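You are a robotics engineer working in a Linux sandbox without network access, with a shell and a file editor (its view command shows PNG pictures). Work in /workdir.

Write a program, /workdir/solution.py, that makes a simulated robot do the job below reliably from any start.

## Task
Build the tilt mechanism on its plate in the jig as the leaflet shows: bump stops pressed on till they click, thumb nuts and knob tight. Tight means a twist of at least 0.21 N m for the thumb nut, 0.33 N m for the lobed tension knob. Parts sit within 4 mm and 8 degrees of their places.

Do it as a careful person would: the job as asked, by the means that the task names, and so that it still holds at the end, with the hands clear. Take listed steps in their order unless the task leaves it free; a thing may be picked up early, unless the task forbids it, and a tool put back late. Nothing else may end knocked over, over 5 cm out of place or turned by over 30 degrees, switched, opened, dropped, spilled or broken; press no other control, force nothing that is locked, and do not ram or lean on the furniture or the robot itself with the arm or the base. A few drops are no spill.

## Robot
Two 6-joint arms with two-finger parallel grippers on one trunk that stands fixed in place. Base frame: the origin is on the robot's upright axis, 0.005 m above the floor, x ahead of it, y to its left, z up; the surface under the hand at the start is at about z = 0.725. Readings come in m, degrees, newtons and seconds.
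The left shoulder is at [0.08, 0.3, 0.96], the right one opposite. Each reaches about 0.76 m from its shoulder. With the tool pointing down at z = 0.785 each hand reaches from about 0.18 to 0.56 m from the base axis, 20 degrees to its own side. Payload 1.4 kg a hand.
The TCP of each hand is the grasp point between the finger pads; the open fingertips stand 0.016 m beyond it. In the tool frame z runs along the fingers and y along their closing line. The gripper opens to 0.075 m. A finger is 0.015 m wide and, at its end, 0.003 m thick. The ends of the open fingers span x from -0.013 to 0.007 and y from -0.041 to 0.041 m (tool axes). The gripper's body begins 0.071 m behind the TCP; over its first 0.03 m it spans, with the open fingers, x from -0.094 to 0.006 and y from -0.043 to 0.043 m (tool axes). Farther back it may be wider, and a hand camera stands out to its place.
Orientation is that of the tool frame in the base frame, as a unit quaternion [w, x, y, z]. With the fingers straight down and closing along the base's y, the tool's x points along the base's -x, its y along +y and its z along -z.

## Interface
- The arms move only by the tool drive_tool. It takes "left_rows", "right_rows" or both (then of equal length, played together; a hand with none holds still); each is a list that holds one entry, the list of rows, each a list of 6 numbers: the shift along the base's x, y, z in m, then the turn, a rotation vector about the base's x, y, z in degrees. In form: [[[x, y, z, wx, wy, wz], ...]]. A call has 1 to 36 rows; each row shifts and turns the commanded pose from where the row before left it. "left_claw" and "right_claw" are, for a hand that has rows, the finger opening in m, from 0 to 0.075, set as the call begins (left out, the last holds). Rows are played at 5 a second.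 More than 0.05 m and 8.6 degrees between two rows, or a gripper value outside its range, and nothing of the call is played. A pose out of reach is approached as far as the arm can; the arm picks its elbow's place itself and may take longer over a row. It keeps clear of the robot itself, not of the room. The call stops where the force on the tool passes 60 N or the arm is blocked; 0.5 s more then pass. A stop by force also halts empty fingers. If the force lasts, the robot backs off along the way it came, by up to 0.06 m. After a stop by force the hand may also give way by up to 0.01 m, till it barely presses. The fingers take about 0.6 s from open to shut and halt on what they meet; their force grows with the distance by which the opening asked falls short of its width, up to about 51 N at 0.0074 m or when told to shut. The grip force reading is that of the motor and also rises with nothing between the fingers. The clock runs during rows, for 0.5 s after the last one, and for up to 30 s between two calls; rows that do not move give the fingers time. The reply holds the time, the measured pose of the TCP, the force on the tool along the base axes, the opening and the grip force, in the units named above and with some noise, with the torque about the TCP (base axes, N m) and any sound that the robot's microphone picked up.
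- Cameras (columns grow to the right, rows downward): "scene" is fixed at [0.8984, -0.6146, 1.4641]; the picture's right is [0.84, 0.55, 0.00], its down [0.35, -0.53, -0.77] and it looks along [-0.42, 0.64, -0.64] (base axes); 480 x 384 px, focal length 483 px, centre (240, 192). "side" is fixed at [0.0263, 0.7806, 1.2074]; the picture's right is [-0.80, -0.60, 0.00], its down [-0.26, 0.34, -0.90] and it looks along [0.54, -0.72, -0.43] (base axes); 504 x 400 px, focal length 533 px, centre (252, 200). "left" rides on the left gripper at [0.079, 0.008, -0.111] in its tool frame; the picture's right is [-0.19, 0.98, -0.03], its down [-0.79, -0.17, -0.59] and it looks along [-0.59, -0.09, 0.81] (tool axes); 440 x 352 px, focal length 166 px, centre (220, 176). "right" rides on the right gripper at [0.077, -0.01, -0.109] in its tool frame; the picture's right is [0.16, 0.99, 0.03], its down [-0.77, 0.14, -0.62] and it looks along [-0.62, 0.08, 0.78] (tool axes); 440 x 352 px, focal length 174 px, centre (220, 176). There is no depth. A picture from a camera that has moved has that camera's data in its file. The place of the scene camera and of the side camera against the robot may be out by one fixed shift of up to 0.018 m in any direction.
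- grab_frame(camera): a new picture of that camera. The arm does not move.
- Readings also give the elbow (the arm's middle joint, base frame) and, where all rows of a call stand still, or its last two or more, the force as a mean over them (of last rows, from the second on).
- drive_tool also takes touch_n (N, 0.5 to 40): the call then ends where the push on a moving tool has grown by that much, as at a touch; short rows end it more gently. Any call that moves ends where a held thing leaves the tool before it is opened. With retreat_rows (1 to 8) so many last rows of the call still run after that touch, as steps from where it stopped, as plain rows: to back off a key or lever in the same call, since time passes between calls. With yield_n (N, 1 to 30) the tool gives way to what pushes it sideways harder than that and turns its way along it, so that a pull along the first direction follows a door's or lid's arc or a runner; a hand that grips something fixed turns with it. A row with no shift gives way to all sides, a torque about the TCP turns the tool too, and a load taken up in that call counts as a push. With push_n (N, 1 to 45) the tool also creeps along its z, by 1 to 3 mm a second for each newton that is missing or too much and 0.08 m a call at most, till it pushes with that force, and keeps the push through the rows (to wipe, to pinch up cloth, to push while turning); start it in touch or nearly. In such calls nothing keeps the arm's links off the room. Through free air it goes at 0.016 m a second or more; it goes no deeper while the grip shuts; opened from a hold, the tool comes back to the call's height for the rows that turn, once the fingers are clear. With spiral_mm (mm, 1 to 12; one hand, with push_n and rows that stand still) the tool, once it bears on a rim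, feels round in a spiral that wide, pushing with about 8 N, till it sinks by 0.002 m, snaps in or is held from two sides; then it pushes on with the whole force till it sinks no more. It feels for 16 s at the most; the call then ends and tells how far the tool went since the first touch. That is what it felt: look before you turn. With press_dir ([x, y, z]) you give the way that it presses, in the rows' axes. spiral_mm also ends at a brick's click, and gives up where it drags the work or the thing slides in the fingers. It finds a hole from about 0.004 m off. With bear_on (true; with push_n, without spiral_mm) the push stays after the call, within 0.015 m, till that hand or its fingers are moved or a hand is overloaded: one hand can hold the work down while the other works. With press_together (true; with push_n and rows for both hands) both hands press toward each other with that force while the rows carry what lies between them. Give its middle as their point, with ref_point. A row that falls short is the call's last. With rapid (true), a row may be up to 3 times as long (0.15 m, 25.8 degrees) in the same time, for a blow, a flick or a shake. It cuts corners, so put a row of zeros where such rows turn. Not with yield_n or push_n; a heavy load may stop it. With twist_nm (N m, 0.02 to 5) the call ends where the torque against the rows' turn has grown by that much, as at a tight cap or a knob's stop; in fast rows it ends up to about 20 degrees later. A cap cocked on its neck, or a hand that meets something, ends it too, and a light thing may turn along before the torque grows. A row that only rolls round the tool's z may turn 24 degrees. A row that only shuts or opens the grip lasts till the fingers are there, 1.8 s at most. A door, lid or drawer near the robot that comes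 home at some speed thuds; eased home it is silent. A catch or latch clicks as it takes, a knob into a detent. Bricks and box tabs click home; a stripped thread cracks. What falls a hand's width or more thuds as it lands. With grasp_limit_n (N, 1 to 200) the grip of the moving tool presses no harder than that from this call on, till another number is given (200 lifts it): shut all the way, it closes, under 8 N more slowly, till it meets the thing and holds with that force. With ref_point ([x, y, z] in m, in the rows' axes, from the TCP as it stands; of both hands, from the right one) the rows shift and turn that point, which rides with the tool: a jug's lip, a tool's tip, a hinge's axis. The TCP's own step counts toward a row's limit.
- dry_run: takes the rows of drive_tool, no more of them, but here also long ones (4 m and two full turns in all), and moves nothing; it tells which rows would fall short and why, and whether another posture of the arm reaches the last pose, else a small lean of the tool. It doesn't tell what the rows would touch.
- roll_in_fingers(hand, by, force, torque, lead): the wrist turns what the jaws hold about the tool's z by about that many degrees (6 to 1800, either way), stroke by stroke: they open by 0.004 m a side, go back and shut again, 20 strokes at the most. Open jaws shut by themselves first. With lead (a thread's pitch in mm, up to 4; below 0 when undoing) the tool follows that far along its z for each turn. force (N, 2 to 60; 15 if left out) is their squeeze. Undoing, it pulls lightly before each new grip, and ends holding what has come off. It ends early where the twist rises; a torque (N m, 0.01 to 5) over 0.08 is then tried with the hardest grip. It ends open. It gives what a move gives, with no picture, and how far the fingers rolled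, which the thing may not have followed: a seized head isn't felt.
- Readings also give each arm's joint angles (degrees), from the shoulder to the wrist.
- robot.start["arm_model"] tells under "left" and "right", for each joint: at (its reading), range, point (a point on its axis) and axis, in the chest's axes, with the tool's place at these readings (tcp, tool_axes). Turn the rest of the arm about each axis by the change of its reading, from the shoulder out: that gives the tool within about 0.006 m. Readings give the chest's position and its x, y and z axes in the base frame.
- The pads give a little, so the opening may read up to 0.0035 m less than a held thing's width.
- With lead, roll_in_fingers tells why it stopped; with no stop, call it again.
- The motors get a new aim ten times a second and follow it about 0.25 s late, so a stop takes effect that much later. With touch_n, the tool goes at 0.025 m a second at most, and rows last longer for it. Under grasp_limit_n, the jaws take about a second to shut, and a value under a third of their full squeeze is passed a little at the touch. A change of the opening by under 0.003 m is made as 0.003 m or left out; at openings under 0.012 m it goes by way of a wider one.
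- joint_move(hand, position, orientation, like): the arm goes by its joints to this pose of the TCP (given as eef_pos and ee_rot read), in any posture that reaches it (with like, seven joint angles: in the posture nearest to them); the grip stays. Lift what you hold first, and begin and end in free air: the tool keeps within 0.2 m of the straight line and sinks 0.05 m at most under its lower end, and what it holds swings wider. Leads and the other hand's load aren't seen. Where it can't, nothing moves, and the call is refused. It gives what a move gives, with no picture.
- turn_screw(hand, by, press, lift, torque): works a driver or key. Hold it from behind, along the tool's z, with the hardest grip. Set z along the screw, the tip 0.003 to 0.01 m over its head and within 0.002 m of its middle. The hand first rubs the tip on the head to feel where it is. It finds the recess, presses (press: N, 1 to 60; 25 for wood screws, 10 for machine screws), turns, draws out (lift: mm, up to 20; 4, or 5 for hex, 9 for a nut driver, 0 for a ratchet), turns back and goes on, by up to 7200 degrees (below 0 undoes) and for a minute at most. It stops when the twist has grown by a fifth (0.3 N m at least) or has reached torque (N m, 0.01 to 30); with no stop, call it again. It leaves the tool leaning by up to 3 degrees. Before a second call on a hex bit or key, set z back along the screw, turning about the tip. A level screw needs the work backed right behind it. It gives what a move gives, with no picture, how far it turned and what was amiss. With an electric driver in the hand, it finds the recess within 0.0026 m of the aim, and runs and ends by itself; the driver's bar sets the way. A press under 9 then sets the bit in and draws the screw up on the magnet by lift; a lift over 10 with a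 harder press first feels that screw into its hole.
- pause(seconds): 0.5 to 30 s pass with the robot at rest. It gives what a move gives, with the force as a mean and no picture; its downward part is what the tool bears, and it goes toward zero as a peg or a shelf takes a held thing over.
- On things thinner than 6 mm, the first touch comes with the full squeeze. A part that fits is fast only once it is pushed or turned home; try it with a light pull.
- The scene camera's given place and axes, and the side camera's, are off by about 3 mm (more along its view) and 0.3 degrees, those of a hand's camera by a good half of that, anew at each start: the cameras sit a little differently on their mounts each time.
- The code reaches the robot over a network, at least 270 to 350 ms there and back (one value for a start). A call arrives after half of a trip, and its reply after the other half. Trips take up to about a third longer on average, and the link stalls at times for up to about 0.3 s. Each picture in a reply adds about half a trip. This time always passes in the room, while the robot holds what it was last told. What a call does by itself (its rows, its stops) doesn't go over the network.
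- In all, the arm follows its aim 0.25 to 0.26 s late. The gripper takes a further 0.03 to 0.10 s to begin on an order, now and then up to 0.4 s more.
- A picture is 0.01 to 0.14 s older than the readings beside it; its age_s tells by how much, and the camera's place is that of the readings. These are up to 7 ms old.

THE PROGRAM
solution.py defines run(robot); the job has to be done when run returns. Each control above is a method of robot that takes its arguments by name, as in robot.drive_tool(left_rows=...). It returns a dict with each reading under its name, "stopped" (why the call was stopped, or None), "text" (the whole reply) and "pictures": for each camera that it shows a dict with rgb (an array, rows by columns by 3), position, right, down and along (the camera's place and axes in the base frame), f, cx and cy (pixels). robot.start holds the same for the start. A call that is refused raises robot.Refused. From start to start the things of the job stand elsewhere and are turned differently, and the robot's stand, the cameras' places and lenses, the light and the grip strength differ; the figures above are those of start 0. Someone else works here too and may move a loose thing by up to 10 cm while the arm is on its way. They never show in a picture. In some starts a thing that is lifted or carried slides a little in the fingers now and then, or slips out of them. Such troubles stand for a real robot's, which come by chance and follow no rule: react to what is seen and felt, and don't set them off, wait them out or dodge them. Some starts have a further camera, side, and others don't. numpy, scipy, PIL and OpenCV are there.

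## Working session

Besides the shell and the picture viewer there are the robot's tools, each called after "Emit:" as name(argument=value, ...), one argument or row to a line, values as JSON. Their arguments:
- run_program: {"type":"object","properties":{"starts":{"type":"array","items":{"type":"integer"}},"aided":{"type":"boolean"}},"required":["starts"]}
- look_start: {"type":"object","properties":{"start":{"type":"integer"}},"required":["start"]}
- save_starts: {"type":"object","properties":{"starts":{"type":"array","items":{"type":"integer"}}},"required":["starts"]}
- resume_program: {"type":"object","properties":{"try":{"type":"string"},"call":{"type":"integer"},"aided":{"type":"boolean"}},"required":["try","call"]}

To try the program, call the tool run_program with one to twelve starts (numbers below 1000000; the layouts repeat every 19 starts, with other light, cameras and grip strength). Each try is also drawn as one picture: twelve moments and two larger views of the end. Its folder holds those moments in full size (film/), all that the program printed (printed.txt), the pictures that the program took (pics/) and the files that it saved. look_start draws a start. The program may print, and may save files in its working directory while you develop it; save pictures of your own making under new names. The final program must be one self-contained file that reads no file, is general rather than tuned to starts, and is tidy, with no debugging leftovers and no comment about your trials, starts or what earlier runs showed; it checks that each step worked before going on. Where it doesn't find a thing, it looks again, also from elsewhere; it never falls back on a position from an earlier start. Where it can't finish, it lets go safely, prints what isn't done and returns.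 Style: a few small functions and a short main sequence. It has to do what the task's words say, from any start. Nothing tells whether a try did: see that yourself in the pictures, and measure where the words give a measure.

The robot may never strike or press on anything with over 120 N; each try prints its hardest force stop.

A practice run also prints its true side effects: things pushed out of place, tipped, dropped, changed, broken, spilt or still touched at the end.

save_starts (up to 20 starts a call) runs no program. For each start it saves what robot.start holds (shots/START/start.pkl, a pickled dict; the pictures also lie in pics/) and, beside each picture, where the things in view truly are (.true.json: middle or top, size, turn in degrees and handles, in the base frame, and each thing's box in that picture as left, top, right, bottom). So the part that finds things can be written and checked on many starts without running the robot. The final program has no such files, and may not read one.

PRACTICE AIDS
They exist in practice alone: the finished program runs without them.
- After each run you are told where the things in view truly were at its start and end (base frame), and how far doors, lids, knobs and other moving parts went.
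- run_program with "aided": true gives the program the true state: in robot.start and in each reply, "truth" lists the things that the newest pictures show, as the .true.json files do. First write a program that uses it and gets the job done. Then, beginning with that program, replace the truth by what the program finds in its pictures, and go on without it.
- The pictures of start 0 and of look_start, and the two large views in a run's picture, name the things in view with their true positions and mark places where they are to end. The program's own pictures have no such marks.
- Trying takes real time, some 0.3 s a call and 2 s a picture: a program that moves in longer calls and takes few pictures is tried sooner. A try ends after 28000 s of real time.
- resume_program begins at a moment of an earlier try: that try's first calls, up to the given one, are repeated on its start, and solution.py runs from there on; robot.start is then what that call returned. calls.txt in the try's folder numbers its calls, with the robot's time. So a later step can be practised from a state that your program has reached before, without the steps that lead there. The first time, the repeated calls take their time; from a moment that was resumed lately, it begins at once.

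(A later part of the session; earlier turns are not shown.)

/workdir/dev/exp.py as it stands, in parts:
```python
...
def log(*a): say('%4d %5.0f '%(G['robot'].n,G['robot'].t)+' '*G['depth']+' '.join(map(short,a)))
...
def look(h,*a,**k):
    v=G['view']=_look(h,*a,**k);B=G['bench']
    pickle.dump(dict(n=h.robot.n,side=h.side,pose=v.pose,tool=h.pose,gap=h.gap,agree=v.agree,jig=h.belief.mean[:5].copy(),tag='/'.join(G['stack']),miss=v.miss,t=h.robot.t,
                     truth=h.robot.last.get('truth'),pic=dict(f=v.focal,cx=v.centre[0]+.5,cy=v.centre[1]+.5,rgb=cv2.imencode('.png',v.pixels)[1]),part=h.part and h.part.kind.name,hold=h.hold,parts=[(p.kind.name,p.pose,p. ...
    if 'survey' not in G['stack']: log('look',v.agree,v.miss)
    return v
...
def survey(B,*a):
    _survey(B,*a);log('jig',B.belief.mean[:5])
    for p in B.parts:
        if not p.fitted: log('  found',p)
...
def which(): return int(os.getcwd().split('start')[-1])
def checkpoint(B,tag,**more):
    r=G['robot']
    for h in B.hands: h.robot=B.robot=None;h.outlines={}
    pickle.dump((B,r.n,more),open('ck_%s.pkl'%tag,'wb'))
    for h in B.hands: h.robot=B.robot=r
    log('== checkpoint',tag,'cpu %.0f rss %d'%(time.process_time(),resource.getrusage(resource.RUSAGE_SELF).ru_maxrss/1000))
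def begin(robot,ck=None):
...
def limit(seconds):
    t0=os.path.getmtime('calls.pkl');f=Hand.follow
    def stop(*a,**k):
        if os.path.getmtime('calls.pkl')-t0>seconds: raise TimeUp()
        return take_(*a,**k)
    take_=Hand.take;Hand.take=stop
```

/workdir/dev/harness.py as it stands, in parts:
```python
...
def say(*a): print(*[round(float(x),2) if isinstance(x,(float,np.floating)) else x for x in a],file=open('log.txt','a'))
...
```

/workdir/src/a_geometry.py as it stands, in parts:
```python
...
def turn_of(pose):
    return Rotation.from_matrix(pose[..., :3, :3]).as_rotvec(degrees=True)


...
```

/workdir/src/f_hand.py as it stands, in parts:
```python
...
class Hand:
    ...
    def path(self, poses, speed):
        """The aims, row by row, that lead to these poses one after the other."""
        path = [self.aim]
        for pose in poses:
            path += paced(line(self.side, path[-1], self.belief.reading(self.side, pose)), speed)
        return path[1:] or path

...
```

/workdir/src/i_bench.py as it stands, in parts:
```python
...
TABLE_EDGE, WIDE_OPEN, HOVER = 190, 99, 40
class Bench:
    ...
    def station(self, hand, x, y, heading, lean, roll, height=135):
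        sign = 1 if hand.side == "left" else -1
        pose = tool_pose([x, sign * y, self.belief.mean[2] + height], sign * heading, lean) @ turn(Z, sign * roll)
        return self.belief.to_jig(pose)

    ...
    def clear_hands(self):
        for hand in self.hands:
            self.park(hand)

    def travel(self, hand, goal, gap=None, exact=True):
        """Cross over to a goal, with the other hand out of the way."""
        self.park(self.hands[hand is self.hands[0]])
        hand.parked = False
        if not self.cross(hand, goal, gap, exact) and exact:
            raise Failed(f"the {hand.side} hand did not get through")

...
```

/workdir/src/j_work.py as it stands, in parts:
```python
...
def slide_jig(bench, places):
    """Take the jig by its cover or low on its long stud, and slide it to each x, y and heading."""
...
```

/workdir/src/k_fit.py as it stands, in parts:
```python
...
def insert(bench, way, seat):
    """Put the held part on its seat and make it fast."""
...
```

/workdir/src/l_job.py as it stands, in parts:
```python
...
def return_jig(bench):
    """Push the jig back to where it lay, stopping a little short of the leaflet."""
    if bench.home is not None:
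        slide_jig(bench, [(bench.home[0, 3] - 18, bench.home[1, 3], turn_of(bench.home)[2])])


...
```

```bash
cd /workdir && cat src/k_fit.py; cat solution.py; cat dev/exp.py
```

```text
from j_work import *
# ---------------------------------------------------------------- fitting

PECKS = plan_points(np.arange(-4, 4.1, 0.5), np.arange(-4, 4.1, 0.5), 0).reshape(-1, 3)
# The mean of so many readings of the twist has to pass the torque by so much, as the joints' friction shows in them.
TWIST_MARGINS = {1: 0.25, 3: 0.12, 8: 0.06}


def offset_from(hand, goal):
    return place_of(hand.pose @ hand.hold - goal)


def is_down(hand, goal, height):
    """Whether the part is still held, in line with its goal and less than this height over it."""
    offset = offset_from(hand, goal)
    return hand.gap > 3 and norm(offset[:2]) < 4.5 and offset[2] < height


def pecks(bench, hand, seat, goal):
    """Press the held part on the rim of its seat again and again, each time where the way in is most likely to be."""
    odds = 1 / (2 + np.sum(PECKS ** 2, 1)) ** 2
    bench.travel(hand, raised(goal @ inv(hand.hold), seat.rim + 12))
    for attempt in range(12):
        feel_hold(bench, hand)
        tool = shift(PECKS[odds.argmax()]) @ goal @ inv(hand.hold)
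        hand.home_in(raised(tool, seat.rim + 4))
        hand.land(raised(tool, seat.rim - 1.5))
        odds *= 1 - 0.8 * np.exp(-np.sum((PECKS - offset_from(hand, goal))[:, :2] ** 2, 1) / 1.2)
        hand.press(min(seat.force, 6), radius=(0, 3, 5)[attempt % 3])
        yield tool
        hand.go(raised(tool, seat.rim + 9), speed=50)
        bench.belief.doubt_jig(0.5)
    raise Failed(f"the {hand.part.kind.name} does not go on")


def lower(hand, goal, tool, height):
    """Bring the held part down in stages to this height over its goal, rubbing it off any shoulder that it catches on."""
    for _ in range(6):
        stage = max(offset_from(hand, goal)[2] - 20, height)
        hand.land(raised(tool, stage), speed=30)
        if offset_from(hand, goal)[2] > stage + 6.5:
            hand.go(raised(tool, offset_from(hand, goal)[2] - 1), speed=50)
            hand.press(LIGHT, radius=4)
        elif stage == height:
            return


def push_down(hand, seat, goal, tool):
    """Lower a part that is over its rim and press it home; tells whether it got there."""
    lower(hand, goal, tool, -1.5)
    hand.press(seat.force)
    return is_down(hand, goal, min(seat.rim / 2.5, 5))


def swing_cover(bench, hand, seat):
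    """Swing the cover round the long stud till its other holes find their studs; returns the tool's pose for its seat."""
    lower(hand, seat.pose, seat.pose @ inv(hand.hold), 20)
    feel_hold(bench, hand)
    for angle in (0, 0.6, -0.6, 0, 1.2, -1.2, 1.8, -1.8):
        tool = shift([*LONG_STUD, 0]) @ turn(Z, angle) @ inv(shift([*LONG_STUD, 0])) @ seat.pose @ inv(hand.hold)
        hand.land(raised(tool, 18), speed=30)
        hand.land(raised(tool, 10))
        hand.press(seat.force)
        if is_down(hand, seat.pose, 9):
            return tool
    raise Failed("the cover does not find its studs")


def slide_on(bench, hand, seat, goal):
    """Get the held part over the rim of its seat and down to its goal."""
    for tool in pecks(bench, hand, seat, goal):
        if seat.force > 6 and not is_down(hand, goal, seat.rim - 2.5):
            hand.press(seat.force)
        if not is_down(hand, goal, seat.rim - 2.5):
            continue
        if seat.kind is COVER:
            tool = swing_cover(bench, hand, seat)
        if push_down(hand, seat, goal, tool):
            return


def press_till_click(hand, forces):
    for force in forces:
        if "snap" not in hand.heard:
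            hand.press(force, shake=force < 25)
    return "snap" in hand.heard


def click_home(bench, hand, part, seat):
    """Press a bump stop that stands on its peg with the shut fingertips till it clicks."""
    top = poke(hand, bench.ground(part), carry(seat.pose, seat.kind.size * Z))
    for _ in range(3):
        bench.travel(hand, raised(top, 25), gap=0)
        bench.look(hand)
        hand.home_in(raised(top, 4))
        hand.go(raised(top, -3), speed=10)
        clicked = press_till_click(hand, (35, 45, 53))
        hand.go(raised(top, HOVER), speed=60)
        if clicked:
            return
    raise Failed("the bump stop does not click")


def arc_path(hand, tools):
    return paced(np.array([hand.aim] + [hand.belief.reading(hand.side, tool) for tool in tools]), 60)


def start_thread(bench, hand, seat, tools):
    """Set the held nut or knob on its stud and turn it till it holds against a light pull."""
    goal = seat.pose @ turn(Z, heading_of((tools[0] @ hand.hold)[:3, 0]))
    for tool in pecks(bench, hand, seat, goal):
        arc = tools @ inv(tools[0]) @ raised(tool, offset_from(hand, goal)[2] - 1)
        path = arc_path(hand, arc)
        hand.follow(path, hand.bearing(path, 3))
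        hand.land(arc[-1])
        low = offset_from(hand, goal)[2]
        hand.land(raised(arc[-1], 11), speed=25)
        if offset_from(hand, goal)[2] < min(low + 4, seat.rim + 0.5):
            hand.go(raised(arc[-1], 1.5), speed=30)
            hand.part.pose, hand.part = hand.pose @ hand.hold, None
            return
        hand.follow(arc_path(hand, raised(arc[::-1], 11)))


def feels_tight(hand, tools, torque):
    """Turn on in small steps; tells whether the twist stays clearly over this torque."""
    twists = []
    for tool in tools:
        hand.go(tool)
        twists.append(hand.read("ft_torque")[2])
        if any(sum(twists[-count:]) > count * (torque + margin) for count, margin in TWIST_MARGINS.items()):
            return True
    return False


def tighten(bench, hand, seat, tools):
    """Turn a nut or knob down its thread, stroke by stroke; once it resists, try with a new grip whether it is tight."""
    torque, resists = TORQUES[seat.kind], False
    for _ in range(1200 // len(tools)):
        way_back = tools[likeness_of(tools, hand.pose).argmax()::-1]
        hand.glide([hand.aim] * 3 + arc_path(hand, way_back), gap=seat.kind.size[0] + 11)
        bench.look(hand)
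        if norm(place_of(hand.pose - tools[0])) > 2:
            hand.home_in(tools[0], 2)
        hand.go(rest=3, gap=0)
        if hand.gap < seat.kind.size[0] / 2:
            break
        if resists and feels_tight(hand, tools[1:9], torque):
            return
        through = hand.follow(arc_path(hand, tools[8 * resists:]), twist_nm=torque + 0.04)
        resists = not through or hand.read("ft_torque")[2] > torque
    let_go(hand, seat.kind.size[0])
    raise Failed(f"the {seat.kind.name} does not get tight")


def insert(bench, way, seat):
    """Put the held part on its seat and make it fast."""
    hand, part = way.hand, way.hand.part
    hand.heard = ""
    if part.kind in TORQUES:
        tools = stroke(hand, bench.ground(part), seat)
        start_thread(bench, hand, seat, tools)
        tighten(bench, hand, seat, tools)
    else:
        slide_on(bench, hand, seat, way.goal)
    fast = part.kind is not STOP or press_till_click(hand, (15, 22))
    let_go(hand, way.width)
    if not fast:
        click_home(bench, hand, part, seat)
    part.fitted, part.pose = True, way.goal
    bench.look(hand)
import sys;sys.path.insert(0,'/workdir/dev')
from exp import *
def run(robot):
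    B=begin(robot);limit(11000)
    try:
        try:
            B.survey();checkpoint(B,'survey')
            draw_jig_near(B)
            B.survey();checkpoint(B,'pulled')
            for seat in SEATS: fit(B,seat)
        except Failed: say(traceback.format_exc())
        return_jig(B);B.clear_hands()
    except BaseException: say(traceback.format_exc())
"dev only: tracing, checkpoints"
import os;os.environ['OMP_NUM_THREADS']=os.environ['OPENBLAS_NUM_THREADS']='1'
import sys,glob,time,copyreg,functools,traceback,resource;sys.path[:0]=['/workdir/src','/workdir/dev']
import importlib
MODS=[importlib.import_module(os.path.basename(f)[:-3]) for f in sorted(glob.glob('/workdir/src/*.py'))]
globals().update({k:v for k,v in vars(MODS[-1]).items() if not k.startswith('__')})
from harness import *
cv2.setNumThreads(1)
BYNAME={k.name:k for k in vars(MODS[-1]).values() if isinstance(k,Kind)}
def kind_named(n): return BYNAME[n]
copyreg.pickle(Kind,lambda k:(kind_named,(k.name,)))
G=dict(robot=None,bench=None,depth=0,stack=[])
def short(x):
    if isinstance(x,Part): return '%s%s t%.0f h%.0f s%.2f'%(x.kind.name.split()[-1],x.middle.round(1),tilt_of(x.pose),heading_of(x.pose[:3,2 if 20<tilt_of(x.pose)<160 else 0]),x.score)
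    if isinstance(x,Way): return 'Way(none)' if not x.hand else 'Way(%s c%.1f w%.0f at%s lean%.0f hd%.0f%s)'%(x.hand.side,x.cost,x.width or 0,place_of(x.grasp).round(),lean_of(x.grasp)*-np.sign(x.grasp[2,0]+1e-9),heading_of(x.grasp[:3,1])-90,'' if x.goal is None else ' ->%s t%.0f'%(place_of(x.goal).round(),tilt_of(x.goal)))
    if isinstance(x,Seat): return 'Seat(%s %s)'%(x.kind.name,place_of(x.pose))
    if isinstance(x,Kind): return x.name
    if isinstance(x,Hand): return x.side
    if isinstance(x,np.ndarray): return '%s t%.1f'%(place_of(x).round(1),tilt_of(x)) if x.shape==(4,4) else str(x.round(2)) if x.size<8 else ''
    if isinstance(x,(float,np.floating)): return '%.2f'%x
    if isinstance(x,(tuple,list)): return '('+' '.join(map(short,x))+')' if len(x)<5 else ''
    return '' if isinstance(x,(Bench,View,Ground,Search)) else str(x)
def log(*a): say('%4d %5.0f '%(G['robot'].n,G['robot'].t)+' '*G['depth']+' '.join(map(short,a)))
def wrap(f,name,entry=True):
    @functools.wraps(f)
    def g(*a,**k):
        if entry: log('>',name,*a)
        G['depth']+=1;G['stack'].append(name)
        try: r=f(*a,**k)
        except Failed as e: log('! FAILED',name,e);raise
        finally: G['depth']-=1;G['stack'].pop()
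        if r is not None and not isinstance(r,View): log('<',name,r)
        return r
    return g
def patch(name,g):
    for m in MODS:
        if name in vars(m): setattr(m,name,g)
    globals()[name]=g
for n,f in list(vars(MODS[-1]).items()):
    if callable(f) and getattr(f,'__module__','')[:2] in('j_','k_','l_') and not isinstance(f,type) and type(f).__name__=='function' and n not in('centred','in_lane','offset_from','run','pecks','is_down','arc_path','neighbours','feel_hold','find_under','press_till_click'): patch(n,wrap(f,n))
for n in('plan','locate','feel_hold','find_under'): patch(n,wrap(globals()[n],n,False))
Bench.confirms=wrap(Bench.confirms,'confirms')
_feel=feel_hold
def feel_hold(B,h,*a,**k):
    b=h.hold;_feel(B,h,*a,**k);log('hold moved',step_between(b,h.hold).round(1))
patch('feel_hold',feel_hold)
_fit=fit
def fit(B,seat):
    _fit(B,seat);s,p=settle(seat.kind,seat.pose,[G['view']],LEANING);log('FITTED',seat,'seen',s,step_between(seat.pose,p).round(1))
    checkpoint(B,'s%d'%[x is seat for x in SEATS].index(True))
patch('fit',fit)
_look=Hand.look
def look(h,*a,**k):
    v=G['view']=_look(h,*a,**k);B=G['bench']
    pickle.dump(dict(n=h.robot.n,side=h.side,pose=v.pose,tool=h.pose,gap=h.gap,agree=v.agree,jig=h.belief.mean[:5].copy(),tag='/'.join(G['stack']),miss=v.miss,t=h.robot.t,
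                     truth=h.robot.last.get('truth'),pic=dict(f=v.focal,cx=v.centre[0]+.5,cy=v.centre[1]+.5,rgb=cv2.imencode('.png',v.pixels)[1]),part=h.part and h.part.kind.name,hold=h.hold,parts=[(p.kind.name,p.pose,p.fitted) for p in B.parts] if B else []),open('views.pkl','ab'))
    if 'survey' not in G['stack']: log('look',v.agree,v.miss)
    return v
Hand.look=look
_follow=Hand.follow
def follow(h,path,lead=0,gap=None,**k):
    goal=h.belief.tool(h.side,path[-1]);who=sys._getframe(1)
    name=who.f_code.co_name+('%g/%g'%(who.f_locals['force'],who.f_locals['radius']) if who.f_code.co_name=='press' else '')
    try: return _follow(h,path,lead,gap,**k)
    finally:
        if 'survey' not in G['stack'] or h.reply['stopped']:
            log(h.side[0],name,'%dr'%len(path),place_of(h.pose).round(1),'err',step_between(goal,h.pose).round(1),'F',h.read('force').round(),'gap %.1f'%h.gap,
                *(['Tz %.2f'%h.read('ft_torque')[2]] if {'tighten','start_thread'}&set(G['stack']) else []),
                *(['part',h.pose@h.hold] if h.part else []),k or '',(h.reply['stopped'] or '')[:150],*[l for l in h.reply['text'].split('\n') if not l.startswith(('left','right','stops so','t:','chest','truth','stopped'))])
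Hand.follow=follow
_survey=wrap(Bench.survey,'survey')
def survey(B,*a):
    _survey(B,*a);log('jig',B.belief.mean[:5])
    for p in B.parts:
        if not p.fitted: log('  found',p)
Bench.survey=survey
def which(): return int(os.getcwd().split('start')[-1])
def checkpoint(B,tag,**more):
    r=G['robot']
    for h in B.hands: h.robot=B.robot=None;h.outlines={}
    pickle.dump((B,r.n,more),open('ck_%s.pkl'%tag,'wb'))
    for h in B.hands: h.robot=B.robot=r
    log('== checkpoint',tag,'cpu %.0f rss %d'%(time.process_time(),resource.getrusage(resource.RUSAGE_SELF).ru_maxrss/1000))
def begin(robot,ck=None):
    n=0
    if ck: B,n,more=pickle.load(open('/workdir/runs/'+ck+'.pkl','rb'))
    G['robot']=r=Logged(robot,n)
    if ck:
        for h in B.hands: h.robot=B.robot=r
    else: B=Bench(r)
    G['bench']=B
    return B
class TimeUp(BaseException): pass
def limit(seconds):
    t0=os.path.getmtime('calls.pkl');f=Hand.follow
    def stop(*a,**k):
        if os.path.getmtime('calls.pkl')-t0>seconds: raise TimeUp()
        return take_(*a,**k)
    take_=Hand.take;Hand.take=stop
```

```bash
cd /workdir && cat src/g_plan.py
```

```text
from f_hand import *
# ---------------------------------------------------------------- choosing how to move a part

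PAD = 8 * Z
LEANS, HEADINGS = np.r_[-40:44:4., 44:66:2.], np.arange(-180, 180, 12.)
ATTITUDES = tool_pose(0 * Z, *np.meshgrid(HEADINGS, LEANS)).reshape(-1, 4, 4)
Way = namedtuple("Way", "cost hand grasp width hold goal", defaults=[np.inf] + [None] * 5)
# How far the closing fingers swivel a part, and how far their pads sit off its middle; a set is used if those before give no way.
ROUGHNESS = [[(0, 0)], [(0, -4), (0, 4), (-20, 0), (20, 0)], [(angle, offset) for angle in (0, -20, 20, -38, 38) for offset in (-8, -4, 0, 6)]]


def cheapest(ways):
    return min(ways, key=lambda way: way.cost, default=Way())


def lean_of(tool):
    return 180 - tilt_of(tool)


def grasps(kind, pose):
    """For each grip the tool poses round a part, and the width that they meet."""
    for line, point, width in kind.grips:
        axis, headings, slant = pose[:3, :3] @ (Z if line is None else line), HEADINGS, np.eye(4)
        if line is None and abs(axis[2]) < 0.99:
            headings = heading_of(axis) + np.array([0, 180])
        elif line is not None:
            headings, slant = heading_of(axis) + np.array([90, -90]), turn(unit(np.cross(axis, Z)), np.degrees(np.arcsin(axis[2].clip(-1, 1))))
        if tilt_of(slant) < 40:
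            tools = tool_pose(0 * Z, *np.meshgrid(headings, LEANS)).reshape(-1, 4, 4)
            yield shift(carry(pose, point)) @ slant @ tools @ shift(-PAD), width


def strain(hand, tools):
    """What speaks against these tool poses for the arm; infinite where they or the room above them are out of reach."""
    slack, elbow = np.minimum(hand.slack(tools), hand.slack(raised(tools, 40)) + 2), hand.angles(tools)[..., 2]
    return np.where(slack < 4, np.inf, np.maximum(25 - slack, 0) ** 2 / 200 + np.maximum(65 - elbow, 0) ** 2 / 700)


def clearance(hand, ground, tools, gap):
    """How far the hand could sink from these poses, and a cost for things that stand close by."""
    tips, rest = hand.points(gap)
    room = np.minimum(ground.headroom(tools, tips, 1) - 1.5, ground.headroom(tools, rest, 3) - 2)
    near = [ground.headroom(tools, points, margin) - np.minimum(room, 0) for points, margin in ((tips, 4), (rest, 9))]
    return room, np.clip(-near[0] / 3, 0, 1.5) + np.clip(-near[1] / 5, 0, 1.5)


def opening(hand, ground, tool, width):
    """The widest useful opening of the fingers for which there is room at this pose."""
    gaps = width + np.array([24, 18, 12, 8])
    rooms, crowds = np.array([clearance(hand, ground, tool, gap) for gap in gaps]).T
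    return gaps[np.argmin(crowds + np.maximum(-rooms, 0) + np.arange(4) / 4)]


def picks(hand, ground, kind, pose, offset):
    """The ways in which a hand can take a part; the pads sit off the middle by the offset, or more on a wide part."""
    ways = []
    for tools, width in grasps(kind, pose):
        tools = shift(offset * max(width / 22, 1) * np.cross(tools[:, :3, 1], Z)) @ tools
        costs = strain(hand, tools) + (lean_of(tools) / 40) ** 2
        tools, costs = tools[costs < np.inf], costs[costs < np.inf]
        room, crowd = clearance(hand, ground, tools, width + 10)
        lifts = np.maximum(-room, 0)
        bites = np.abs(tools[:, 2, :3]) @ [6, 0, 8] - lifts
        ways += [Way(cost, hand, tool, width, inv(tool) @ pose)
                 for cost, tool in zip((costs + crowd + lifts / 5)[bites > 3], raised(tools, lifts)[bites > 3])]
    return ways


def placing(way, ground, goals, costs, bound):
    """The way with the best of these goals for its part; none if it costs over the bound."""
    tools, best = goals @ inv(way.hold), Way(bound)
    costs = way.cost + costs + strain(way.hand, tools) + (lean_of(tools) / 40) ** 2 + np.where(lean_of(tools) > 72, np.inf, 0)
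    for some in np.array_split(np.argsort(costs), len(costs) // 60 + 1)[:12]:
        if costs[some[0]] < best.cost:
            rooms, crowds = np.array([clearance(way.hand, ground, tools[some], way.width + more) for more in (0, 8)]).swapaxes(0, 1)
            totals = np.where(rooms.min(0) < -1, np.inf, costs[some] + crowds.mean(0))
            if totals.min() < best.cost:
                best = way._replace(cost=totals.min(), goal=goals[some[totals.argmin()]])
    return best


def best_way(ways, ground, kind, goals_for):
    """The cheapest of these picks together with a placing; goals_for gives the goals and their costs for a hand and hold."""
    best, tried = Way(), set()
    for way in ways:
        likeness = way.hand, way.width, *(way.hold[:3, 2:] if kind.round else way.hold).round(1).ravel()
        if way.cost < best.cost and likeness not in tried:
            tried.add(likeness)
            goals, costs = goals_for(way.hand, way.hold)
            if len(goals):
                best = cheapest([best, placing(way, ground, goals, costs, best.cost)])
    return best


def stroke(hand, ground, seat):
    """The longest run of poses through which the upright tool can turn a threaded part clockwise, by whole lobes if it has any."""
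    _, point, width = seat.kind.grips[0]
    place = carry(seat.pose, point + PAD + 3 * Z)
    tools = tool_pose(place, heading_of(place - hand.shoulder) + np.arange(120, -121, -6), np.zeros(41))
    free = (hand.slack(tools) > 5) & (hand.angles(tools)[:, 2] > 45) & (clearance(hand, ground, tools, width + 12)[1] < 1)
    runs = [run[free[run]] for run in np.split(np.arange(41), np.flatnonzero(~free))]
    run = max(runs, key=len)
    return tools[run if seat.kind.round else run[:(len(run) - 1) // 10 * 10 + 1]]


def poke(hand, ground, place):
    """A nearly upright pose with the shut fingertips on this place, in which a hard push loads the wrist least."""
    tools = shift(place) @ ATTITUDES[lean_of(ATTITUDES) < 5] @ shift(-16.5 * Z)
    loads = np.array([np.abs(pressing(hand.side, angles)[3:]).max() for angles in hand.angles(tools)])
    room, crowd = clearance(hand, ground, tools, 0)
    return tools[np.argmin(strain(hand, tools) + crowd + np.maximum(-room, 0) + 20 * loads)]


def onto(seat, ground):
    """Goals on a seat.

    The tool had better stand upright, and must do so to turn a thread, which also takes a long stroke.
    The cover tips in the fingers unless they close along its length.
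    """
    goals, strokes = seat.pose @ seat.kind.twins, {}
    most_lean = 9 if seat.kind in TORQUES else 42

    def goals_for(hand, hold):
        leans = lean_of(goals @ inv(hold)) / most_lean
        costs = np.where(leans < 1, 8 * leans ** 2, np.inf) + (seat.kind is COVER) * 12 * hold[1, 0] ** 2
        if seat.kind not in TORQUES:
            return goals, costs
        if hand not in strokes:
            strokes[hand] = len(stroke(hand, ground, seat))
        return goals, costs + ((18 / strokes[hand]) ** 4 if strokes[hand] > 9 else np.inf)
    return goals_for


def free_spots(hands, ground, kind):
    """Level places with room for a part, and a cost for the things round them."""
    spots = plan_points(np.arange(-320, 200, 15.), np.arange(-440, 440, 15.), 0).reshape(-1, 3)
    spots[:, 2] = ground.height(spots)
    radius = int(kind.size[:2].max() / 2)
    free = (ground.height(spots, radius + 14) == ground.height(spots, -radius - 8)) & np.isin(spots[:, 2], (0, TABLE))
    ahead = place_of(hands[0].belief.to_base(shift(spots)))[:, 0]
    by_lever = (np.abs(spots[:, 0] - 110) < 55 + radius) & (np.abs(spots[:, 1] - 56) < 35 + radius)
    spots = spots[free & ~by_lever & (ahead > 250) & (ahead < 560)]
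    crowd = sum(np.clip(ground.height(spots, radius + more) - spots[:, 2], 0, 30) / 50 for more in (25, 45))
    return spots, crowd + 3 * (spots[:, 2] < 0)


def ease(hand, ground, places, lean):
    """What speaks against reaching out to these places with the tool at this lean."""
    tools = tool_pose(places + 20 * Z, heading_of(places - hand.shoulder), lean + 0 * places[:, 0])
    return strain(hand, tools) + np.clip(-clearance(hand, ground, tools, 30)[0], 0, 2 + lean / 10)


def aside(kind, spots, spot_costs, outward=None, dead_ends=()):
    """Goals on many of the cheapest spots and a few others.

    The part stands there, or else it lies unlike in the dead ends and with its top against the spot's outward direction.
    """
    some = np.argsort(spot_costs)[np.unique((np.linspace(0, 0.99, 80) ** 2 * len(spots)).astype(int))]
    lying = outward is not None
    ups = (kind.rests[kind.rests[:, 2, 2] < 0.5] if lying else kind.twins)[:, 2, :3]
    ups = np.unique(carry(kind.twins[:len(SPINS)], ups).reshape(-1, 3).round(4), axis=0)

    def goals_for(hand, hold):
        poses = ATTITUDES @ hold
        off = np.degrees(np.arccos((poses[:, 2, :3] @ ups.T).max(1).clip(-1, 1)))
        off = np.minimum(off, np.abs(tilt_of(poses) - 90)) if lying and kind.round else off
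        poses, off = kind.set_down(poses[off < kind.sway]), off[off < kind.sway]
        drops = np.maximum(1 - carry(poses @ inv(hold), np.concatenate(hand.points(20)))[..., 2].min(1), 0)
        poses, costs = raised(poses, drops), 3 * (off / kind.sway) ** 2 + np.where(drops < 1 + 4 * lying, drops / 2, np.inf)
        costs = spot_costs[some, None] + costs + sum(20 * likeness_of(poses, end) for end in dead_ends)
        if lying:
            facing = outward[some] @ poses[:, :3, 2].T
            costs = costs + 8 * (1 - np.abs(facing) if kind.reversible else 1 + facing) + 25 * (tilt_of(poses) > 135)
        return (shift(spots[some])[:, None] @ poses).reshape(-1, 4, 4), costs.ravel()
    return goals_for


def likeness_of(poses, other):
    return np.exp(-np.sum((poses - other)[..., :3, :3] ** 2, (-1, -2)))


def all_picks(hands, ground, part, roughness=ROUGHNESS[0]):
    """The picks of both hands, the best first; those like one that has failed on this part cost more."""
    ways = []
    for angle, offset in roughness:
        pose = shift(part.middle) @ turn(Z, angle) @ shift(-part.middle) @ part.pose
        for way in sum((picks(hand, ground, part.kind, pose, offset) for hand in hands), []):
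            doubt = abs(angle) / 15 + (offset / 4) ** 2 + sum(2.5 * likeness_of(way.grasp, failure) for failure in part.failures)
            ways.append(way._replace(cost=way.cost + doubt))
    return sorted(ways, key=lambda way: way.cost)


def upright_way(hands, rest, part, seat, ways):
    """The best of these picks that ends on the seat, or else where the part stands better; tells also which of the two."""
    direct = best_way(ways, rest, part.kind, onto(seat, rest)) if seat else Way()
    if direct.cost < 6 or part.kind in (COVER, LEVER, PIN) or not ways:
        return direct, True
    spots, costs = free_spots(hands, rest, part.kind)
    at_seat = [best_way(all_picks([hand], rest, Part(part.kind, seat.pose)), rest, part.kind, onto(seat, rest)).cost
               if seat else 0 for hand in hands]
    onward = np.min([ease(hand, rest, spots, 0) + cost for hand, cost in zip(hands, at_seat)], 0) - min(*at_seat, 99)
    standing = best_way(ways, rest, part.kind, aside(part.kind, spots, costs + onward.clip(0, 12)))
    return (direct, True) if direct.cost < standing.cost + 4 + 2 * part.moves else (standing, False)


def lying_way(hands, rest, part, seat, ways):
    """The best of these picks that lays the part down so that the next move can stand it up."""
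    spots, costs = free_spots(hands, rest, part.kind)
    eases = np.array([ease(hand, rest, spots, 48) for hand in hands])
    outward, tried = unit((spots - np.array([hand.shoulder for hand in hands])[eases.argmin(0)]) * [1, 1, 0]), []
    for _ in range(6):
        goals_for = aside(part.kind, spots, costs + 2 * eases.min(0).clip(0, 12), outward, [way.goal for way in tried])
        way = best_way(ways, rest, part.kind, goals_for)
        laid = Part(part.kind, way.goal)
        if not way.hand or upright_way(hands, rest, laid, seat, all_picks(hands, rest, laid))[0].hand:
            return way
        tried.append(way)
    return tried[part.moves % 6]


def raking_way(hands, rest, part):
    """From which pose to which the nearer hand, rolled on its side to reach farthest, can rake in a part that lies far off."""
    hand = min(hands, key=lambda hand: norm(part.middle - hand.shoulder))
    outward = (part.middle - hand.shoulder) * [1, 1, 0]
    tools = np.array([tool_pose(part.middle + beyond * unit(outward), heading_of(outward) - roll / 6, lean) @ turn(Z, roll)
                      for beyond, lean, roll in product(range(5, -20, -5), range(56, 76, 2), (90, -90))])
    tools = raised(tools, -Ground(part.solids).headroom(tools, hand.points(0)[0], 0))
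    for tool in tools[(hand.slack(tools) > 0) & (norm(outward) > 680)]:
        sweep = shift(np.outer(np.arange(0, -91, -15), unit(outward))) @ tool
        if clearance(hand, rest, sweep, 0)[0].min() > 0:
            return Way(0, hand, sweep[0], goal=sweep[-1])
    return Way()


def plan(hands, rest, part, seat=None):
    """The next move of a part toward its seat, and whether it ends there. With no seat, the part is only to be stood up."""
    plans = []
    for roughness in ROUGHNESS:
        ways = all_picks(hands, rest, part, roughness)
        way, last = upright_way(hands, rest, part, seat, ways)
        if not way.hand and not last:
            way = lying_way(hands, rest, part, seat, ways)
        plans.append((way, last))
        if way.cost < 25:
            break
    return min(plans, key=lambda pair: pair[0].cost)
```

```bash
cd /workdir && cat src/a_geometry.py | head -170; cat dev/dry.py; cat dev/harness.py
```

```text
"""Build the tilt mechanism in its jig with two arms and their hand cameras.

Lengths are in mm and angles in degrees. A pose is a 4 x 4 matrix in the base frame.
"""
from collections import defaultdict, namedtuple
from contextlib import suppress
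from copy import copy
from itertools import product

import cv2
import numpy as np
from scipy.ndimage import gaussian_filter1d
from scipy.spatial.transform import Rotation

inv, norm = np.linalg.inv, np.linalg.norm
X, Y, Z = np.eye(3)


class Failed(Exception):
    """A step did not work."""


# ---------------------------------------------------------------- poses

def shift(vector):
    vector = np.asarray(vector, float)
    pose = np.tile(np.eye(4), vector.shape[:-1] + (1, 1))
    pose[..., :3, 3] = vector
    return pose


def turn(axis, angle=1.0):
    vector = np.asarray(angle, float)[..., None] * axis
    pose = shift(0 * vector)
    matrix = Rotation.from_rotvec(vector.reshape(-1, 3), degrees=True).as_matrix()
    pose[..., :3, :3] = matrix.reshape(vector.shape + (3,))
    return pose


def place_of(pose):
    return pose[..., :3, 3]


def turn_of(pose):
    return Rotation.from_matrix(pose[..., :3, :3]).as_rotvec(degrees=True)


def tilt_of(pose):
    return np.degrees(np.arccos(np.clip(pose[..., 2, 2], -1, 1)))


def raised(pose, height):
    return shift(np.asarray(height, float)[..., None] * Z) @ pose


def scaled(pose, factor):
    """The same pose in another unit of length."""
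    return shift((factor - 1) * place_of(pose)) @ pose


def carry(pose, points):
    """Points given in a pose's own frame, as seen from outside it."""
    points = np.asarray(points, float)
    if pose.ndim == 2:
        return points @ pose[:3, :3].T + pose[:3, 3]
    return points @ np.swapaxes(pose[..., :3, :3], -1, -2) + pose[..., None, :3, 3]


def nudge(step):
    """The pose of a shift and a rotation vector, given as six numbers."""
    return shift(step[:3]) @ turn(np.asarray(step[3:], float))


def step_between(start, end):
    """The shift and the rotation vector, in base axes, from one pose to another."""
    return np.concatenate([place_of(end) - place_of(start), turn_of(end @ inv(start))], -1)


def stepped(pose, step):
    """The pose after such a step."""
    return shift(place_of(pose)) @ nudge(step) @ shift(-place_of(pose)) @ pose


def unit(vector):
    return vector / (norm(vector, axis=-1, keepdims=True) + 1e-12)


def heading_of(vector):
    return np.degrees(np.arctan2(vector[..., 1], vector[..., 0]))


def tool_pose(place, heading, lean):
    """Fingers down, swung forward by lean; their closing line lies level, across the heading."""
    return shift(place) @ turn(Z, heading) @ turn(Y, 180 - np.asarray(lean))


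# ---------------------------------------------------------------- the arm

SHOULDER = {"left": np.array([60., 300, 960]), "right": np.array([60., -300, 960])}
JOINT_AXES = np.array([Z, Y, Y, Y, X, Z])
LINKS = np.array([[20., 0, 0], [0, 0, 264], [-60, 0, 245], [0, 0, 74], [0, 0, 0], [44, 0, 167]])
JOINT_LOW, JOINT_HIGH = np.array([[-120, -88, 22, -88, -88, -118], [120, 118, 175, 88, 88, 118]])
GIVE = np.array([0.72, 0.72, 0.72, 5.3, 5.3, 5.3])  # how far each joint yields to one N m
STICTION = np.array([0.3, 0.6, 0.45, 0.38, 0.38, 0.38])  # how far the aim must lead a joint to break it loose


def link_poses(side, angles, base=np.eye(4), stretch=np.zeros(6)):
    """The pose at the end of each link; the last one is the tool's."""
    poses = [shift(SHOULDER[side]) @ base]
    for link in turn(JOINT_AXES, angles) @ shift(LINKS + stretch[:, None] * Z):
        poses.append(poses[-1] @ link)
    return np.array(poses[1:])


def joint_angles(side, pose):
    """Inverse kinematics of one or many poses; out of reach, the elbow comes out straight."""
    wrist = place_of(pose @ shift(-LINKS[5])) - SHOULDER[side]
    swing = heading_of(wrist)
    axes = (turn(Z, -swing) @ pose)[..., :3, :3]
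    pitch = (np.arctan2(axes[..., 0, 2], axes[..., 2, 2]) + 0.5) % (2 * np.pi) - 0.5
    bend = -np.arcsin(np.clip(axes[..., 1, 2], -1, 1))
    roll = np.arctan2(axes[..., 1, 0], axes[..., 1, 1])
    out = norm(wrist[..., :2], axis=-1) - LINKS[0, 0] - LINKS[3, 2] * np.sin(pitch)
    up = wrist[..., 2] - LINKS[3, 2] * np.cos(pitch)
    upper, fore = norm(LINKS[1]), norm(LINKS[2])
    elbow = np.arccos(np.clip((out ** 2 + up ** 2 - upper ** 2 - fore ** 2) / (2 * upper * fore), -1, 1))
    lift = np.arctan2(out, up) - np.arctan2(fore * np.sin(elbow), upper + fore * np.cos(elbow))
    elbow = elbow + np.arctan2(-LINKS[2, 0], LINKS[2, 2])
    return np.degrees(np.stack([np.radians(swing), lift, elbow, pitch - lift - elbow, bend, roll], -1))


def gravity_torques(side, angles):
    """Rough load on each joint in N m, which is what makes the arm sag."""
    poses = link_poses(side, angles)
    ends = place_of(poses)
    centres = np.array([(ends[0] + ends[1]) / 2, (ends[1] + ends[2]) / 2, ends[3], ends[3] + 70 * poses[5, :3, 2]])
    weights, borne_by = np.array([12, 12, 5, 8]), np.array([1, 2, 3, 5])
    torques = np.zeros(6)
    for joint in range(1, 6):
        moment = (weights * (borne_by >= joint)) @ (centres - ends[joint - 1]) / 1000
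        torques[joint] = np.cross(Z, moment) @ poses[joint - 1, :3, :3] @ JOINT_AXES[joint]
    return torques


def pressing(side, angles, direction=-Z):
    """How far the aim must lead each joint for the tool to press in this direction with one newton."""
    poses = link_poses(side, angles)
    arms = place_of(poses[-1]) - np.r_[[SHOULDER[side]], place_of(poses[:-1])]
    return GIVE * np.einsum("nij,nj,ni->n", poses[:, :3, :3], JOINT_AXES, np.cross(arms, direction)) / 1000


def line(side, start, goal):
    """Poses at short steps from one to another: the joints turn evenly, but the climb is steady and a short way straight."""
    first, last = joint_angles(side, np.array([start, goal]))
    shares = np.linspace(0, 1, int(max(norm(place_of(goal - start)) / 10, np.abs(last - first).max() / 5)) + 2)
    poses = np.array([link_poses(side, first + t * (last - first))[-1] for t in shares])
    straight = slice(0 if norm(place_of(goal - start)[:2]) < 60 else 2, 3)
    poses[:, straight, 3] = (place_of(start) + shares[:, None] * place_of(goal - start))[:, straight]
    return poses


def paced(poses, speed):
    """Poses along a line, one for each fifth of a second, easing in and out."""
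    steps = step_between(poses[:-1], poses[1:])
    times = np.r_[0, np.cumsum(np.maximum(5 * norm(steps[:, :3], axis=1) / speed, norm(steps[:, 3:], axis=1) / 7.5) + 1e-6)]
    count = int(times[-1]) + 1
    shares = np.cumsum(np.convolve(np.ones(count), np.ones(min(count, 3))))
    stages = np.interp(shares / shares[-1] * times[-1], times, np.arange(len(times))) - 1e-9
    return [stepped(poses[int(stage)], stage % 1 * steps[int(stage)]) for stage in stages]
"a kinematic stand-in for the robot to catch crashes and refused rows before a real run"
import sys,pickle,os;sys.path[:0]=['/workdir/src','/workdir/dev','/workdir']
from i_bench import *
class Dry:
    class Refused(Exception): pass
    def __init__(s,i):
        s.start=pickle.load(open(f'/workdir/shots/{i}/start.pkl','rb'));s.T={};s.M={};s.g={};s.t=0
        for h in('left','right'):
            w,x,y,z=s.start[h+'_ee_rot'];T=shift(1e3*np.array(s.start[h+'_eef_pos']));T[:3,:3]=Rotation.from_quat([x,y,z,w]).as_matrix();s.T[h]=T;s.M[h]=inv(T)@camera_pose(s.start['pictures'][h]);s.g[h]=.075
    def reply(s):
        r=dict(s.start,t=s.t,stopped=None,text='')
        for h,T in s.T.items(): r[h+'_eef_pos']=place_of(T)/1e3;r[h+'_ee_rot']=np.roll(Rotation.from_matrix(T[:3,:3]).as_quat(),1);r[h+'_gripper_width']=s.g[h]
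        return r
    def drive_tool(s,**k):
        for h in s.T:
            for r in k.get(h+'_rows',[[]])[0]:
                r=np.array(r);assert norm(r[:3])<=.05 and norm(r[3:])<=8.6,r
                s.T[h]=stepped(s.T[h],r*[1e3,1e3,1e3,1,1,1]);s.t+=.2;q=joint_angles(h,s.T[h])
                if np.minimum(q-JOINT_LOW,JOINT_HIGH-q).min()<-2: print('limit',h,q.round(),place_of(s.T[h]).round())
            s.g[h]=k.get(h+'_claw',s.g[h]) or getattr(s,'w',0)
        s.t+=.85;return s.reply()
    def dry_run(s,**k): return dict(text="")
    def pause(s,seconds): s.t+=seconds;return s.reply()
    def grab_frame(s,camera):
        p=dict(s.start['pictures'][camera]);s.t+=.5
        if camera in s.T:
            C=s.T[camera]@s.M[camera];p.update(position=place_of(C)/1e3,right=C[:3,0],down=C[:3,1],along=C[:3,2],rgb=p['rgb']*0+128)
        return {'pictures':{camera:p}}
if __name__=='__main__':
    d=f'/workdir/tmp/dry_start{sys.argv[1]}';i=int(sys.argv[1])%19;os.system(f'rm -rf {d};mkdir -p {d}');os.chdir(d)
    import solution,exp
    D=[pickle.load(open(f'/workdir/tmp/parts_{t}.pkl','rb'))[i] for t in('survey','survey2')]
    def search(B,views):
        j,L=D[int(B.belief.mean[0]<450)]
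        if B.belief.mean[0]>450: B.belief.mean[:5]=j
        for n,p in L:
            k=exp.BYNAME[n]
            if sum(q.kind is k for q in B.parts)<sum(s.kind is k for s in SEATS): B.parts.append(Part(k,p))
    lk=Bench.look
    def look(B,h):
        v=lk(B,h);v.agree=99;return v
    Bench.look=look
    Bench.search=search;loc=exp.locate;tk=exp.take;R=Dry(i)
    exp.patch('locate',lambda p,v,*a:(loc(p,v,*a),(.6,p.pose))[1]);st=exp.settle;exp.patch('settle',lambda k,p,v,*a:(st(k,p,v,*a),(.6,p))[1])
    def take(B,way,part):
        R.w=way.width*B.belief.size/1e3;return tk(B,way,part)
    exp.patch('take',take);solution.take=take
    exp.patch('is_down',lambda *a:True);ft=exp.feels_tight;cnt=[0];dt=R.drive_tool
    def drive(**k):
        r=dt(**k);cnt[0]+='twist_nm' in k
        if cnt[0]%4==3: r['left_ft_torque']=r['right_ft_torque']=[0,0,.46]
        if 'click_home' in exp.G['stack']: r['heard']='snap'
        return r
    R.drive_tool=drive
    solution.run(R)
"dev only: logging wrapper round the robot"
import pickle,time,numpy as np,cv2,os
np.set_printoptions(precision=2,suppress=True,linewidth=200)
def say(*a): print(*[round(float(x),2) if isinstance(x,(float,np.floating)) else x for x in a],file=open('log.txt','a'))
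class Logged:
    def __init__(s,robot,n=0):
        s._r=robot;s.start=robot.start;s.Refused=robot.Refused;s.n=n;s.t=robot.start['t'];s.truth=robot.start.get('truth');s.last=robot.start
        s.f=open('calls.pkl','ab');pickle.dump(('start',{},{k:v for k,v in robot.start.items() if k!='pictures'}),s.f)
    def __getattr__(s,name):
        if name.startswith('_'): raise AttributeError(name)
        def f(**k):
            r=getattr(s._r,name)(**k);s.n+=1;s.t=r.get('t',s.t);s.truth=r.get('truth',s.truth);s.last=r
            pickle.dump((name,k,{a:b for a,b in r.items() if a!='pictures'}),s.f);s.f.flush()
            return r
        return f
def load_calls(d):
    out=[];f=open(d+'/calls.pkl','rb')
    while True:
        try: out.append(pickle.load(f))
        except EOFError: return out
```

```bash
cd /workdir && (time timeout 550 python3 dev/dry.py 13) 2>&1 | tail -5; grep -n "FAILED\|Traceback\|Error\|slide_jig\|FITTED" tmp/dry_start13/log.txt | cut -c1-160 | head -40
```

```text
real	1m29.408s
user	1m57.623s
sys	0m0.847s
160: 181   310  > slide_jig  ([372.   0.   0.] [398.   0.   0.])
311: 326   576 FITTED Seat(bump stop [ 30. -32.   4.]) seen 0.60 [0. 0. 0. 0. 0. 0.]
357: 355   642 FITTED Seat(bump stop [-30. -32.   4.]) seen 0.60 [0. 0. 0. 0. 0. 0.]
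395: 377   683 FITTED Seat(saddle bush [30.  4.  4.]) seen 0.60 [0. 0. 0. 0. 0. 0.]
432: 398   726 FITTED Seat(saddle bush [-30.   4.   4.]) seen 0.60 [0. 0. 0. 0. 0. 0.]
470: 420   772 FITTED Seat(pivot pin [ 0.   4.  19.5]) seen 0.60 [0. 0. 0. 0. 0. 0.]
508: 442   813 FITTED Seat(small spring [ 0. 32.  4.]) seen 0.60 [0. 0. 0. 0. 0. 0.]
546: 464   855 FITTED Seat(height lever rod [ 0.  56.  20.5]) seen 0.60 [0. 0. 0. 0. 0. 0.]
585: 487   903 FITTED Seat(spacer sleeve [-28. -80.   4.]) seen 0.60 [0. 0. 0. 0. 0. 0.]
624: 510   951 FITTED Seat(spacer sleeve [ 28. -80.   4.]) seen 0.60 [0. 0. 0. 0. 0. 0.]
663: 533  1000 FITTED Seat(spacer sleeve [-28.  88.   4.]) seen 0.60 [0. 0. 0. 0. 0. 0.]
731: 575  1097 FITTED Seat(spacer sleeve [28. 88.  4.]) seen 0.60 [0. 0. 0. 0. 0. 0.]
779: 603  1156 FITTED Seat(mechanism cover [ 0.  4. 34.]) seen 0.60 [0. 0. 0. 0. 0. 0.]
949: 741  1608     ! FAILED start_thread the thumb nut does not go on
950: 741  1608    ! FAILED insert the thumb nut does not go on
1103: 868  2030     ! FAILED start_thread the thumb nut does not go on
1104: 868  2030    ! FAILED insert the thumb nut does not go on
1257: 995  2447     ! FAILED start_thread the thumb nut does not go on
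1258: 995  2447    ! FAILED insert the thumb nut does not go on
1411:1122  2867     ! FAILED start_thread the thumb nut does not go on
1412:1122  2867    ! FAILED insert the thumb nut does not go on
1565:1249  3287     ! FAILED start_thread the thumb nut does not go on
1566:1249  3287    ! FAILED insert the thumb nut does not go on
1719:1377  3710     ! FAILED start_thread the thumb nut does not go on
1720:1377  3710    ! FAILED insert the thumb nut does not go on
1873:1506  4136     ! FAILED start_thread the thumb nut does not go on
1874:1506  4136    ! FAILED insert the thumb nut does not go on
2027:1633  4554     ! FAILED start_thread the thumb nut does not go on
2028:1633  4554    ! FAILED insert the thumb nut does not go on
2181:1761  4978     ! FAILED start_thread the thumb nut does not go on
2182:1761  4978    ! FAILED insert the thumb nut does not go on
2335:1889  5403     ! FAILED start_thread the thumb nut does not go on
2336:1889  5403    ! FAILED insert the thumb nut does not go on
2489:2016  5819     ! FAILED start_thread the thumb nut does not go on
2490:2016  5819    ! FAILED insert the thumb nut does not go on
2643:2143  6240     ! FAILED start_thread the thumb nut does not go on
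2644:2143  6240    ! FAILED insert the thumb nut does not go on
2797:2270  6661     ! FAILED start_thread the thumb nut does not go on
2798:2270  6661    ! FAILED insert the thumb nut does not go on
2951:2397  7080     ! FAILED start_thread the thumb nut does not go on
```

```bash
cd /workdir && sed -i "s/exp.patch('is_down',lambda \*a:True);/exp.patch('is_down',lambda *a:True);of=exp.offset_from;exp.patch('offset_from',lambda *a:of(*a)*('start_thread' not in exp.G['stack']));/" dev/dry.py && cat > dev/main_020.py <<'E'
import sys;sys.path.insert(0,'/workdir/dev')
from exp import *
def run(robot):
    B=begin(robot);limit(2500)
    try:
        B.survey();checkpoint(B,'survey')
        slide_jig(B,[WORK_PLACE-26*X]*(which()%2)+[WORK_PLACE]);log('jig',B.belief.mean[:5])
        for h in B.hands:
            B.travel(h,B.station(h,360,120,-35,0,0),WIDE_OPEN,exact=False);B.look(h)
        log('jig',B.belief.mean[:5])
        return_jig(B);log('jig',B.belief.mean[:5],'home',B.home,turn_of(B.home));B.clear_hands()
    except BaseException: say(traceback.format_exc())
E
cp dev/main_020.py solution.py; for n in 13 4 0; do python3 dev/dry.py $n 2>&1 | tail -3; grep -c . tmp/dry_start$n/log.txt; grep -n "FAILED\|Traceback\|Error" tmp/dry_start$n/log.txt; done; cut -c1-150 tmp/dry_start4/log.txt | grep -v found | head -60
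```

```text
82
67
75
   0     0 > survey 
  54    81 jig [505.11   8.87 743.02   0.11   0.98]
  54    81 == checkpoint survey cpu 3 rss 118
  54    81 > slide_jig  ([398.   0.   0.])
  55    86  r glide 20r [ -2.2 -33.6  89.6] err [-0.  0.  0.  0.  0.  0.] F [0. 0. 0.] gap 32.0   
  56    86  look 0 [ 0.  0.  0. -0.  0.  0.]
  57    90  r glide 12r [ -2.2 -33.6  39.5] err [-0.  0.  0. -0. -0. -0.] F [0. 0. 0.] gap 32.0   
  58    92  r go 4r [ -2.2 -33.6  39.5] err [-0.  0.  0.  0.  0.  0.] F [0. 0. 0.] gap 0.0   
  58    92  > drag_jig  Way(right c1.8 w8 at[ -2. -34.  40.] lean20 hd36) [398.   0. 743.] t0.0 6
  59    95   r drag_jig 10r [-76.5 -46.1  22.4] err [-39.4  -9.7 -17.1  -2.8   8.2   0.9] F [0. 0. 0.] gap 0.0   
  60    95   look 0 [ 0.  0.  0. -0.  0. -0.]
  61   100   r drag_jig 17r [-37.  -29.5  39.5] err [-0.  0.  0.  0.  0.  0.] F [0. 0. 0.] gap 0.0   
  62   100   look 0 [ 0.  0.  0. -0. -0. -0.]
  63   101   r go 1r [ -2.2 -33.6  39.5] err [-0. -0.  0.  0.  0.  0.] F [0. 0. 0.] gap 0.0   
  63   101  > let_go right 24
  64   102   r go 1r [ -2.2 -33.6  38.5] err [-0. -0. -0.  0.  0.  0.] F [0. 0. 0.] gap 0.0   
  65   104   r go 3r [ -2.2 -33.6  38.5] err [-0. -0. -0.  0.  0.  0.] F [0. 0. 0.] gap 32.0   
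  66   106   r land 9r [ -2.2 -33.6  64.5] err [ 0.  0. -0.  0.  0. -0.] F [0. 0. 0.] gap 32.0   
  67   107   r go 1r [ -2.2 -33.6  79.5] err [ 0. -0. -0.  0.  0. -0.] F [0. 0. 0.] gap 48.0   
  68   107  look 0 [ 0.  0.  0.  0. -0.  0.]
  68   107 jig [398.41  -0.03 743.02  -0.4    0.98]
  69   112 r cross 17r [-127.8 -439.1  193.6] err [-0. -0. -0.  0. -0. -0.] F [0. 0. 0.] gap 48.0   
  70   115 l cross 12r [-40.  122.1 137.6] err [-0. -0. -0.  0. -0.  0.] F [ 0.  1. -0.] gap 76.4   
  71   115 look 0 [ 0.  0.  0. -0. -0.  0.]
  72   119 l cross 12r [-133.9  437.4  193.6] err [-0.  0. -0.  0.  0.  0.] F [ 0.  1. -0.] gap 76.4   
  73   122 r cross 12r [ -38.3 -122.5  137.6] err [-0.  0. -0. -0. -0. -0.] F [0. 0. 0.] gap 76.4   
  74   122 look 0 [ 0.  0.  0.  0. -0. -0.]
  74   122 jig [398.41  -0.03 743.02  -0.4    0.98]
  74   122 > return_jig 
  74   122  > slide_jig  ((502.00 -19.00 0.00))
  75   127   r glide 15r [ -2.9 -33.3  89.3] err [ 0.   0.  -0.1 -0.  -0.   0. ] F [0. 0. 0.] gap 32.0   
  76   127   look 0 [ 0.  0.  0. -0. -0. -0.]
  77   131   r glide 12r [ -3.  -33.3  39.3] err [-0.1  0.   0.   0.  -0.   0. ] F [0. 0. 0.] gap 32.0   
  78   132   r go 4r [ -2.9 -33.3  39.3] err [ 0.  0.  0. -0.  0.  0.] F [0. 0. 0.] gap 0.0   
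  78   132   > drag_jig  Way(right c1.9 w8 at[ -3. -33.  39.] lean24 hd24) [502. -19. 743.] t0.0 6
  79   135    r drag_jig 10r [ 59.3 -43.1  47.6] err [27.8 -3.7  8.3  0.1 -5.5 -1.9] F [0. 0. 0.] gap 0.0   
  80   135    look 0 [ 0.  0.  0.  0.  0. -0.]
  81   139    r drag_jig 15r [ 36.2 -40.3  40.5] err [ 4.7 -0.8  1.2  0.  -0.9 -0.3] F [0. 0. 0.] gap 0.0   
  82   139    look 0 [0. 0. 0. 0. 0. 0.]
  83   141    r go 1r [ -3.  -33.4  39.3] err [-0. -0.  0. -0.  0.  0.] F [0. 0. 0.] gap 0.0   
  83   141   > let_go right 24
  84   142    r go 1r [ -3.  -33.4  38.3] err [-0. -0. -0. -0.  0.  0.] F [0. 0. 0.] gap 0.0   
  85   143    r go 3r [ -3.  -33.4  38.3] err [-0. -0. -0. -0.  0.  0.] F [0. 0. 0.] gap 32.0   
  86   146    r land 9r [ -3.  -33.4  64.3] err [ 0. -0. -0. -0. -0. -0.] F [0. 0. 0.] gap 32.0   
  87   147    r go 1r [ -3.  -33.4  79.4] err [ 0.   0.   0.1 -0.  -0.  -0. ] F [0. 0. 0.] gap 48.0   
  88   147   look 0 [ 0.  0.  0.  0. -0. -0.]
  88   147 jig [496.81 -17.93 743.02   0.58   0.98] home [520. -19. 740.] t0.0 [0. 0. 0.]
  89   152 r cross 18r [-235.4 -417.6  193.6] err [-0. -0. -0.  0. -0.  0.] F [0. 0. 0.] gap 48.0   
```

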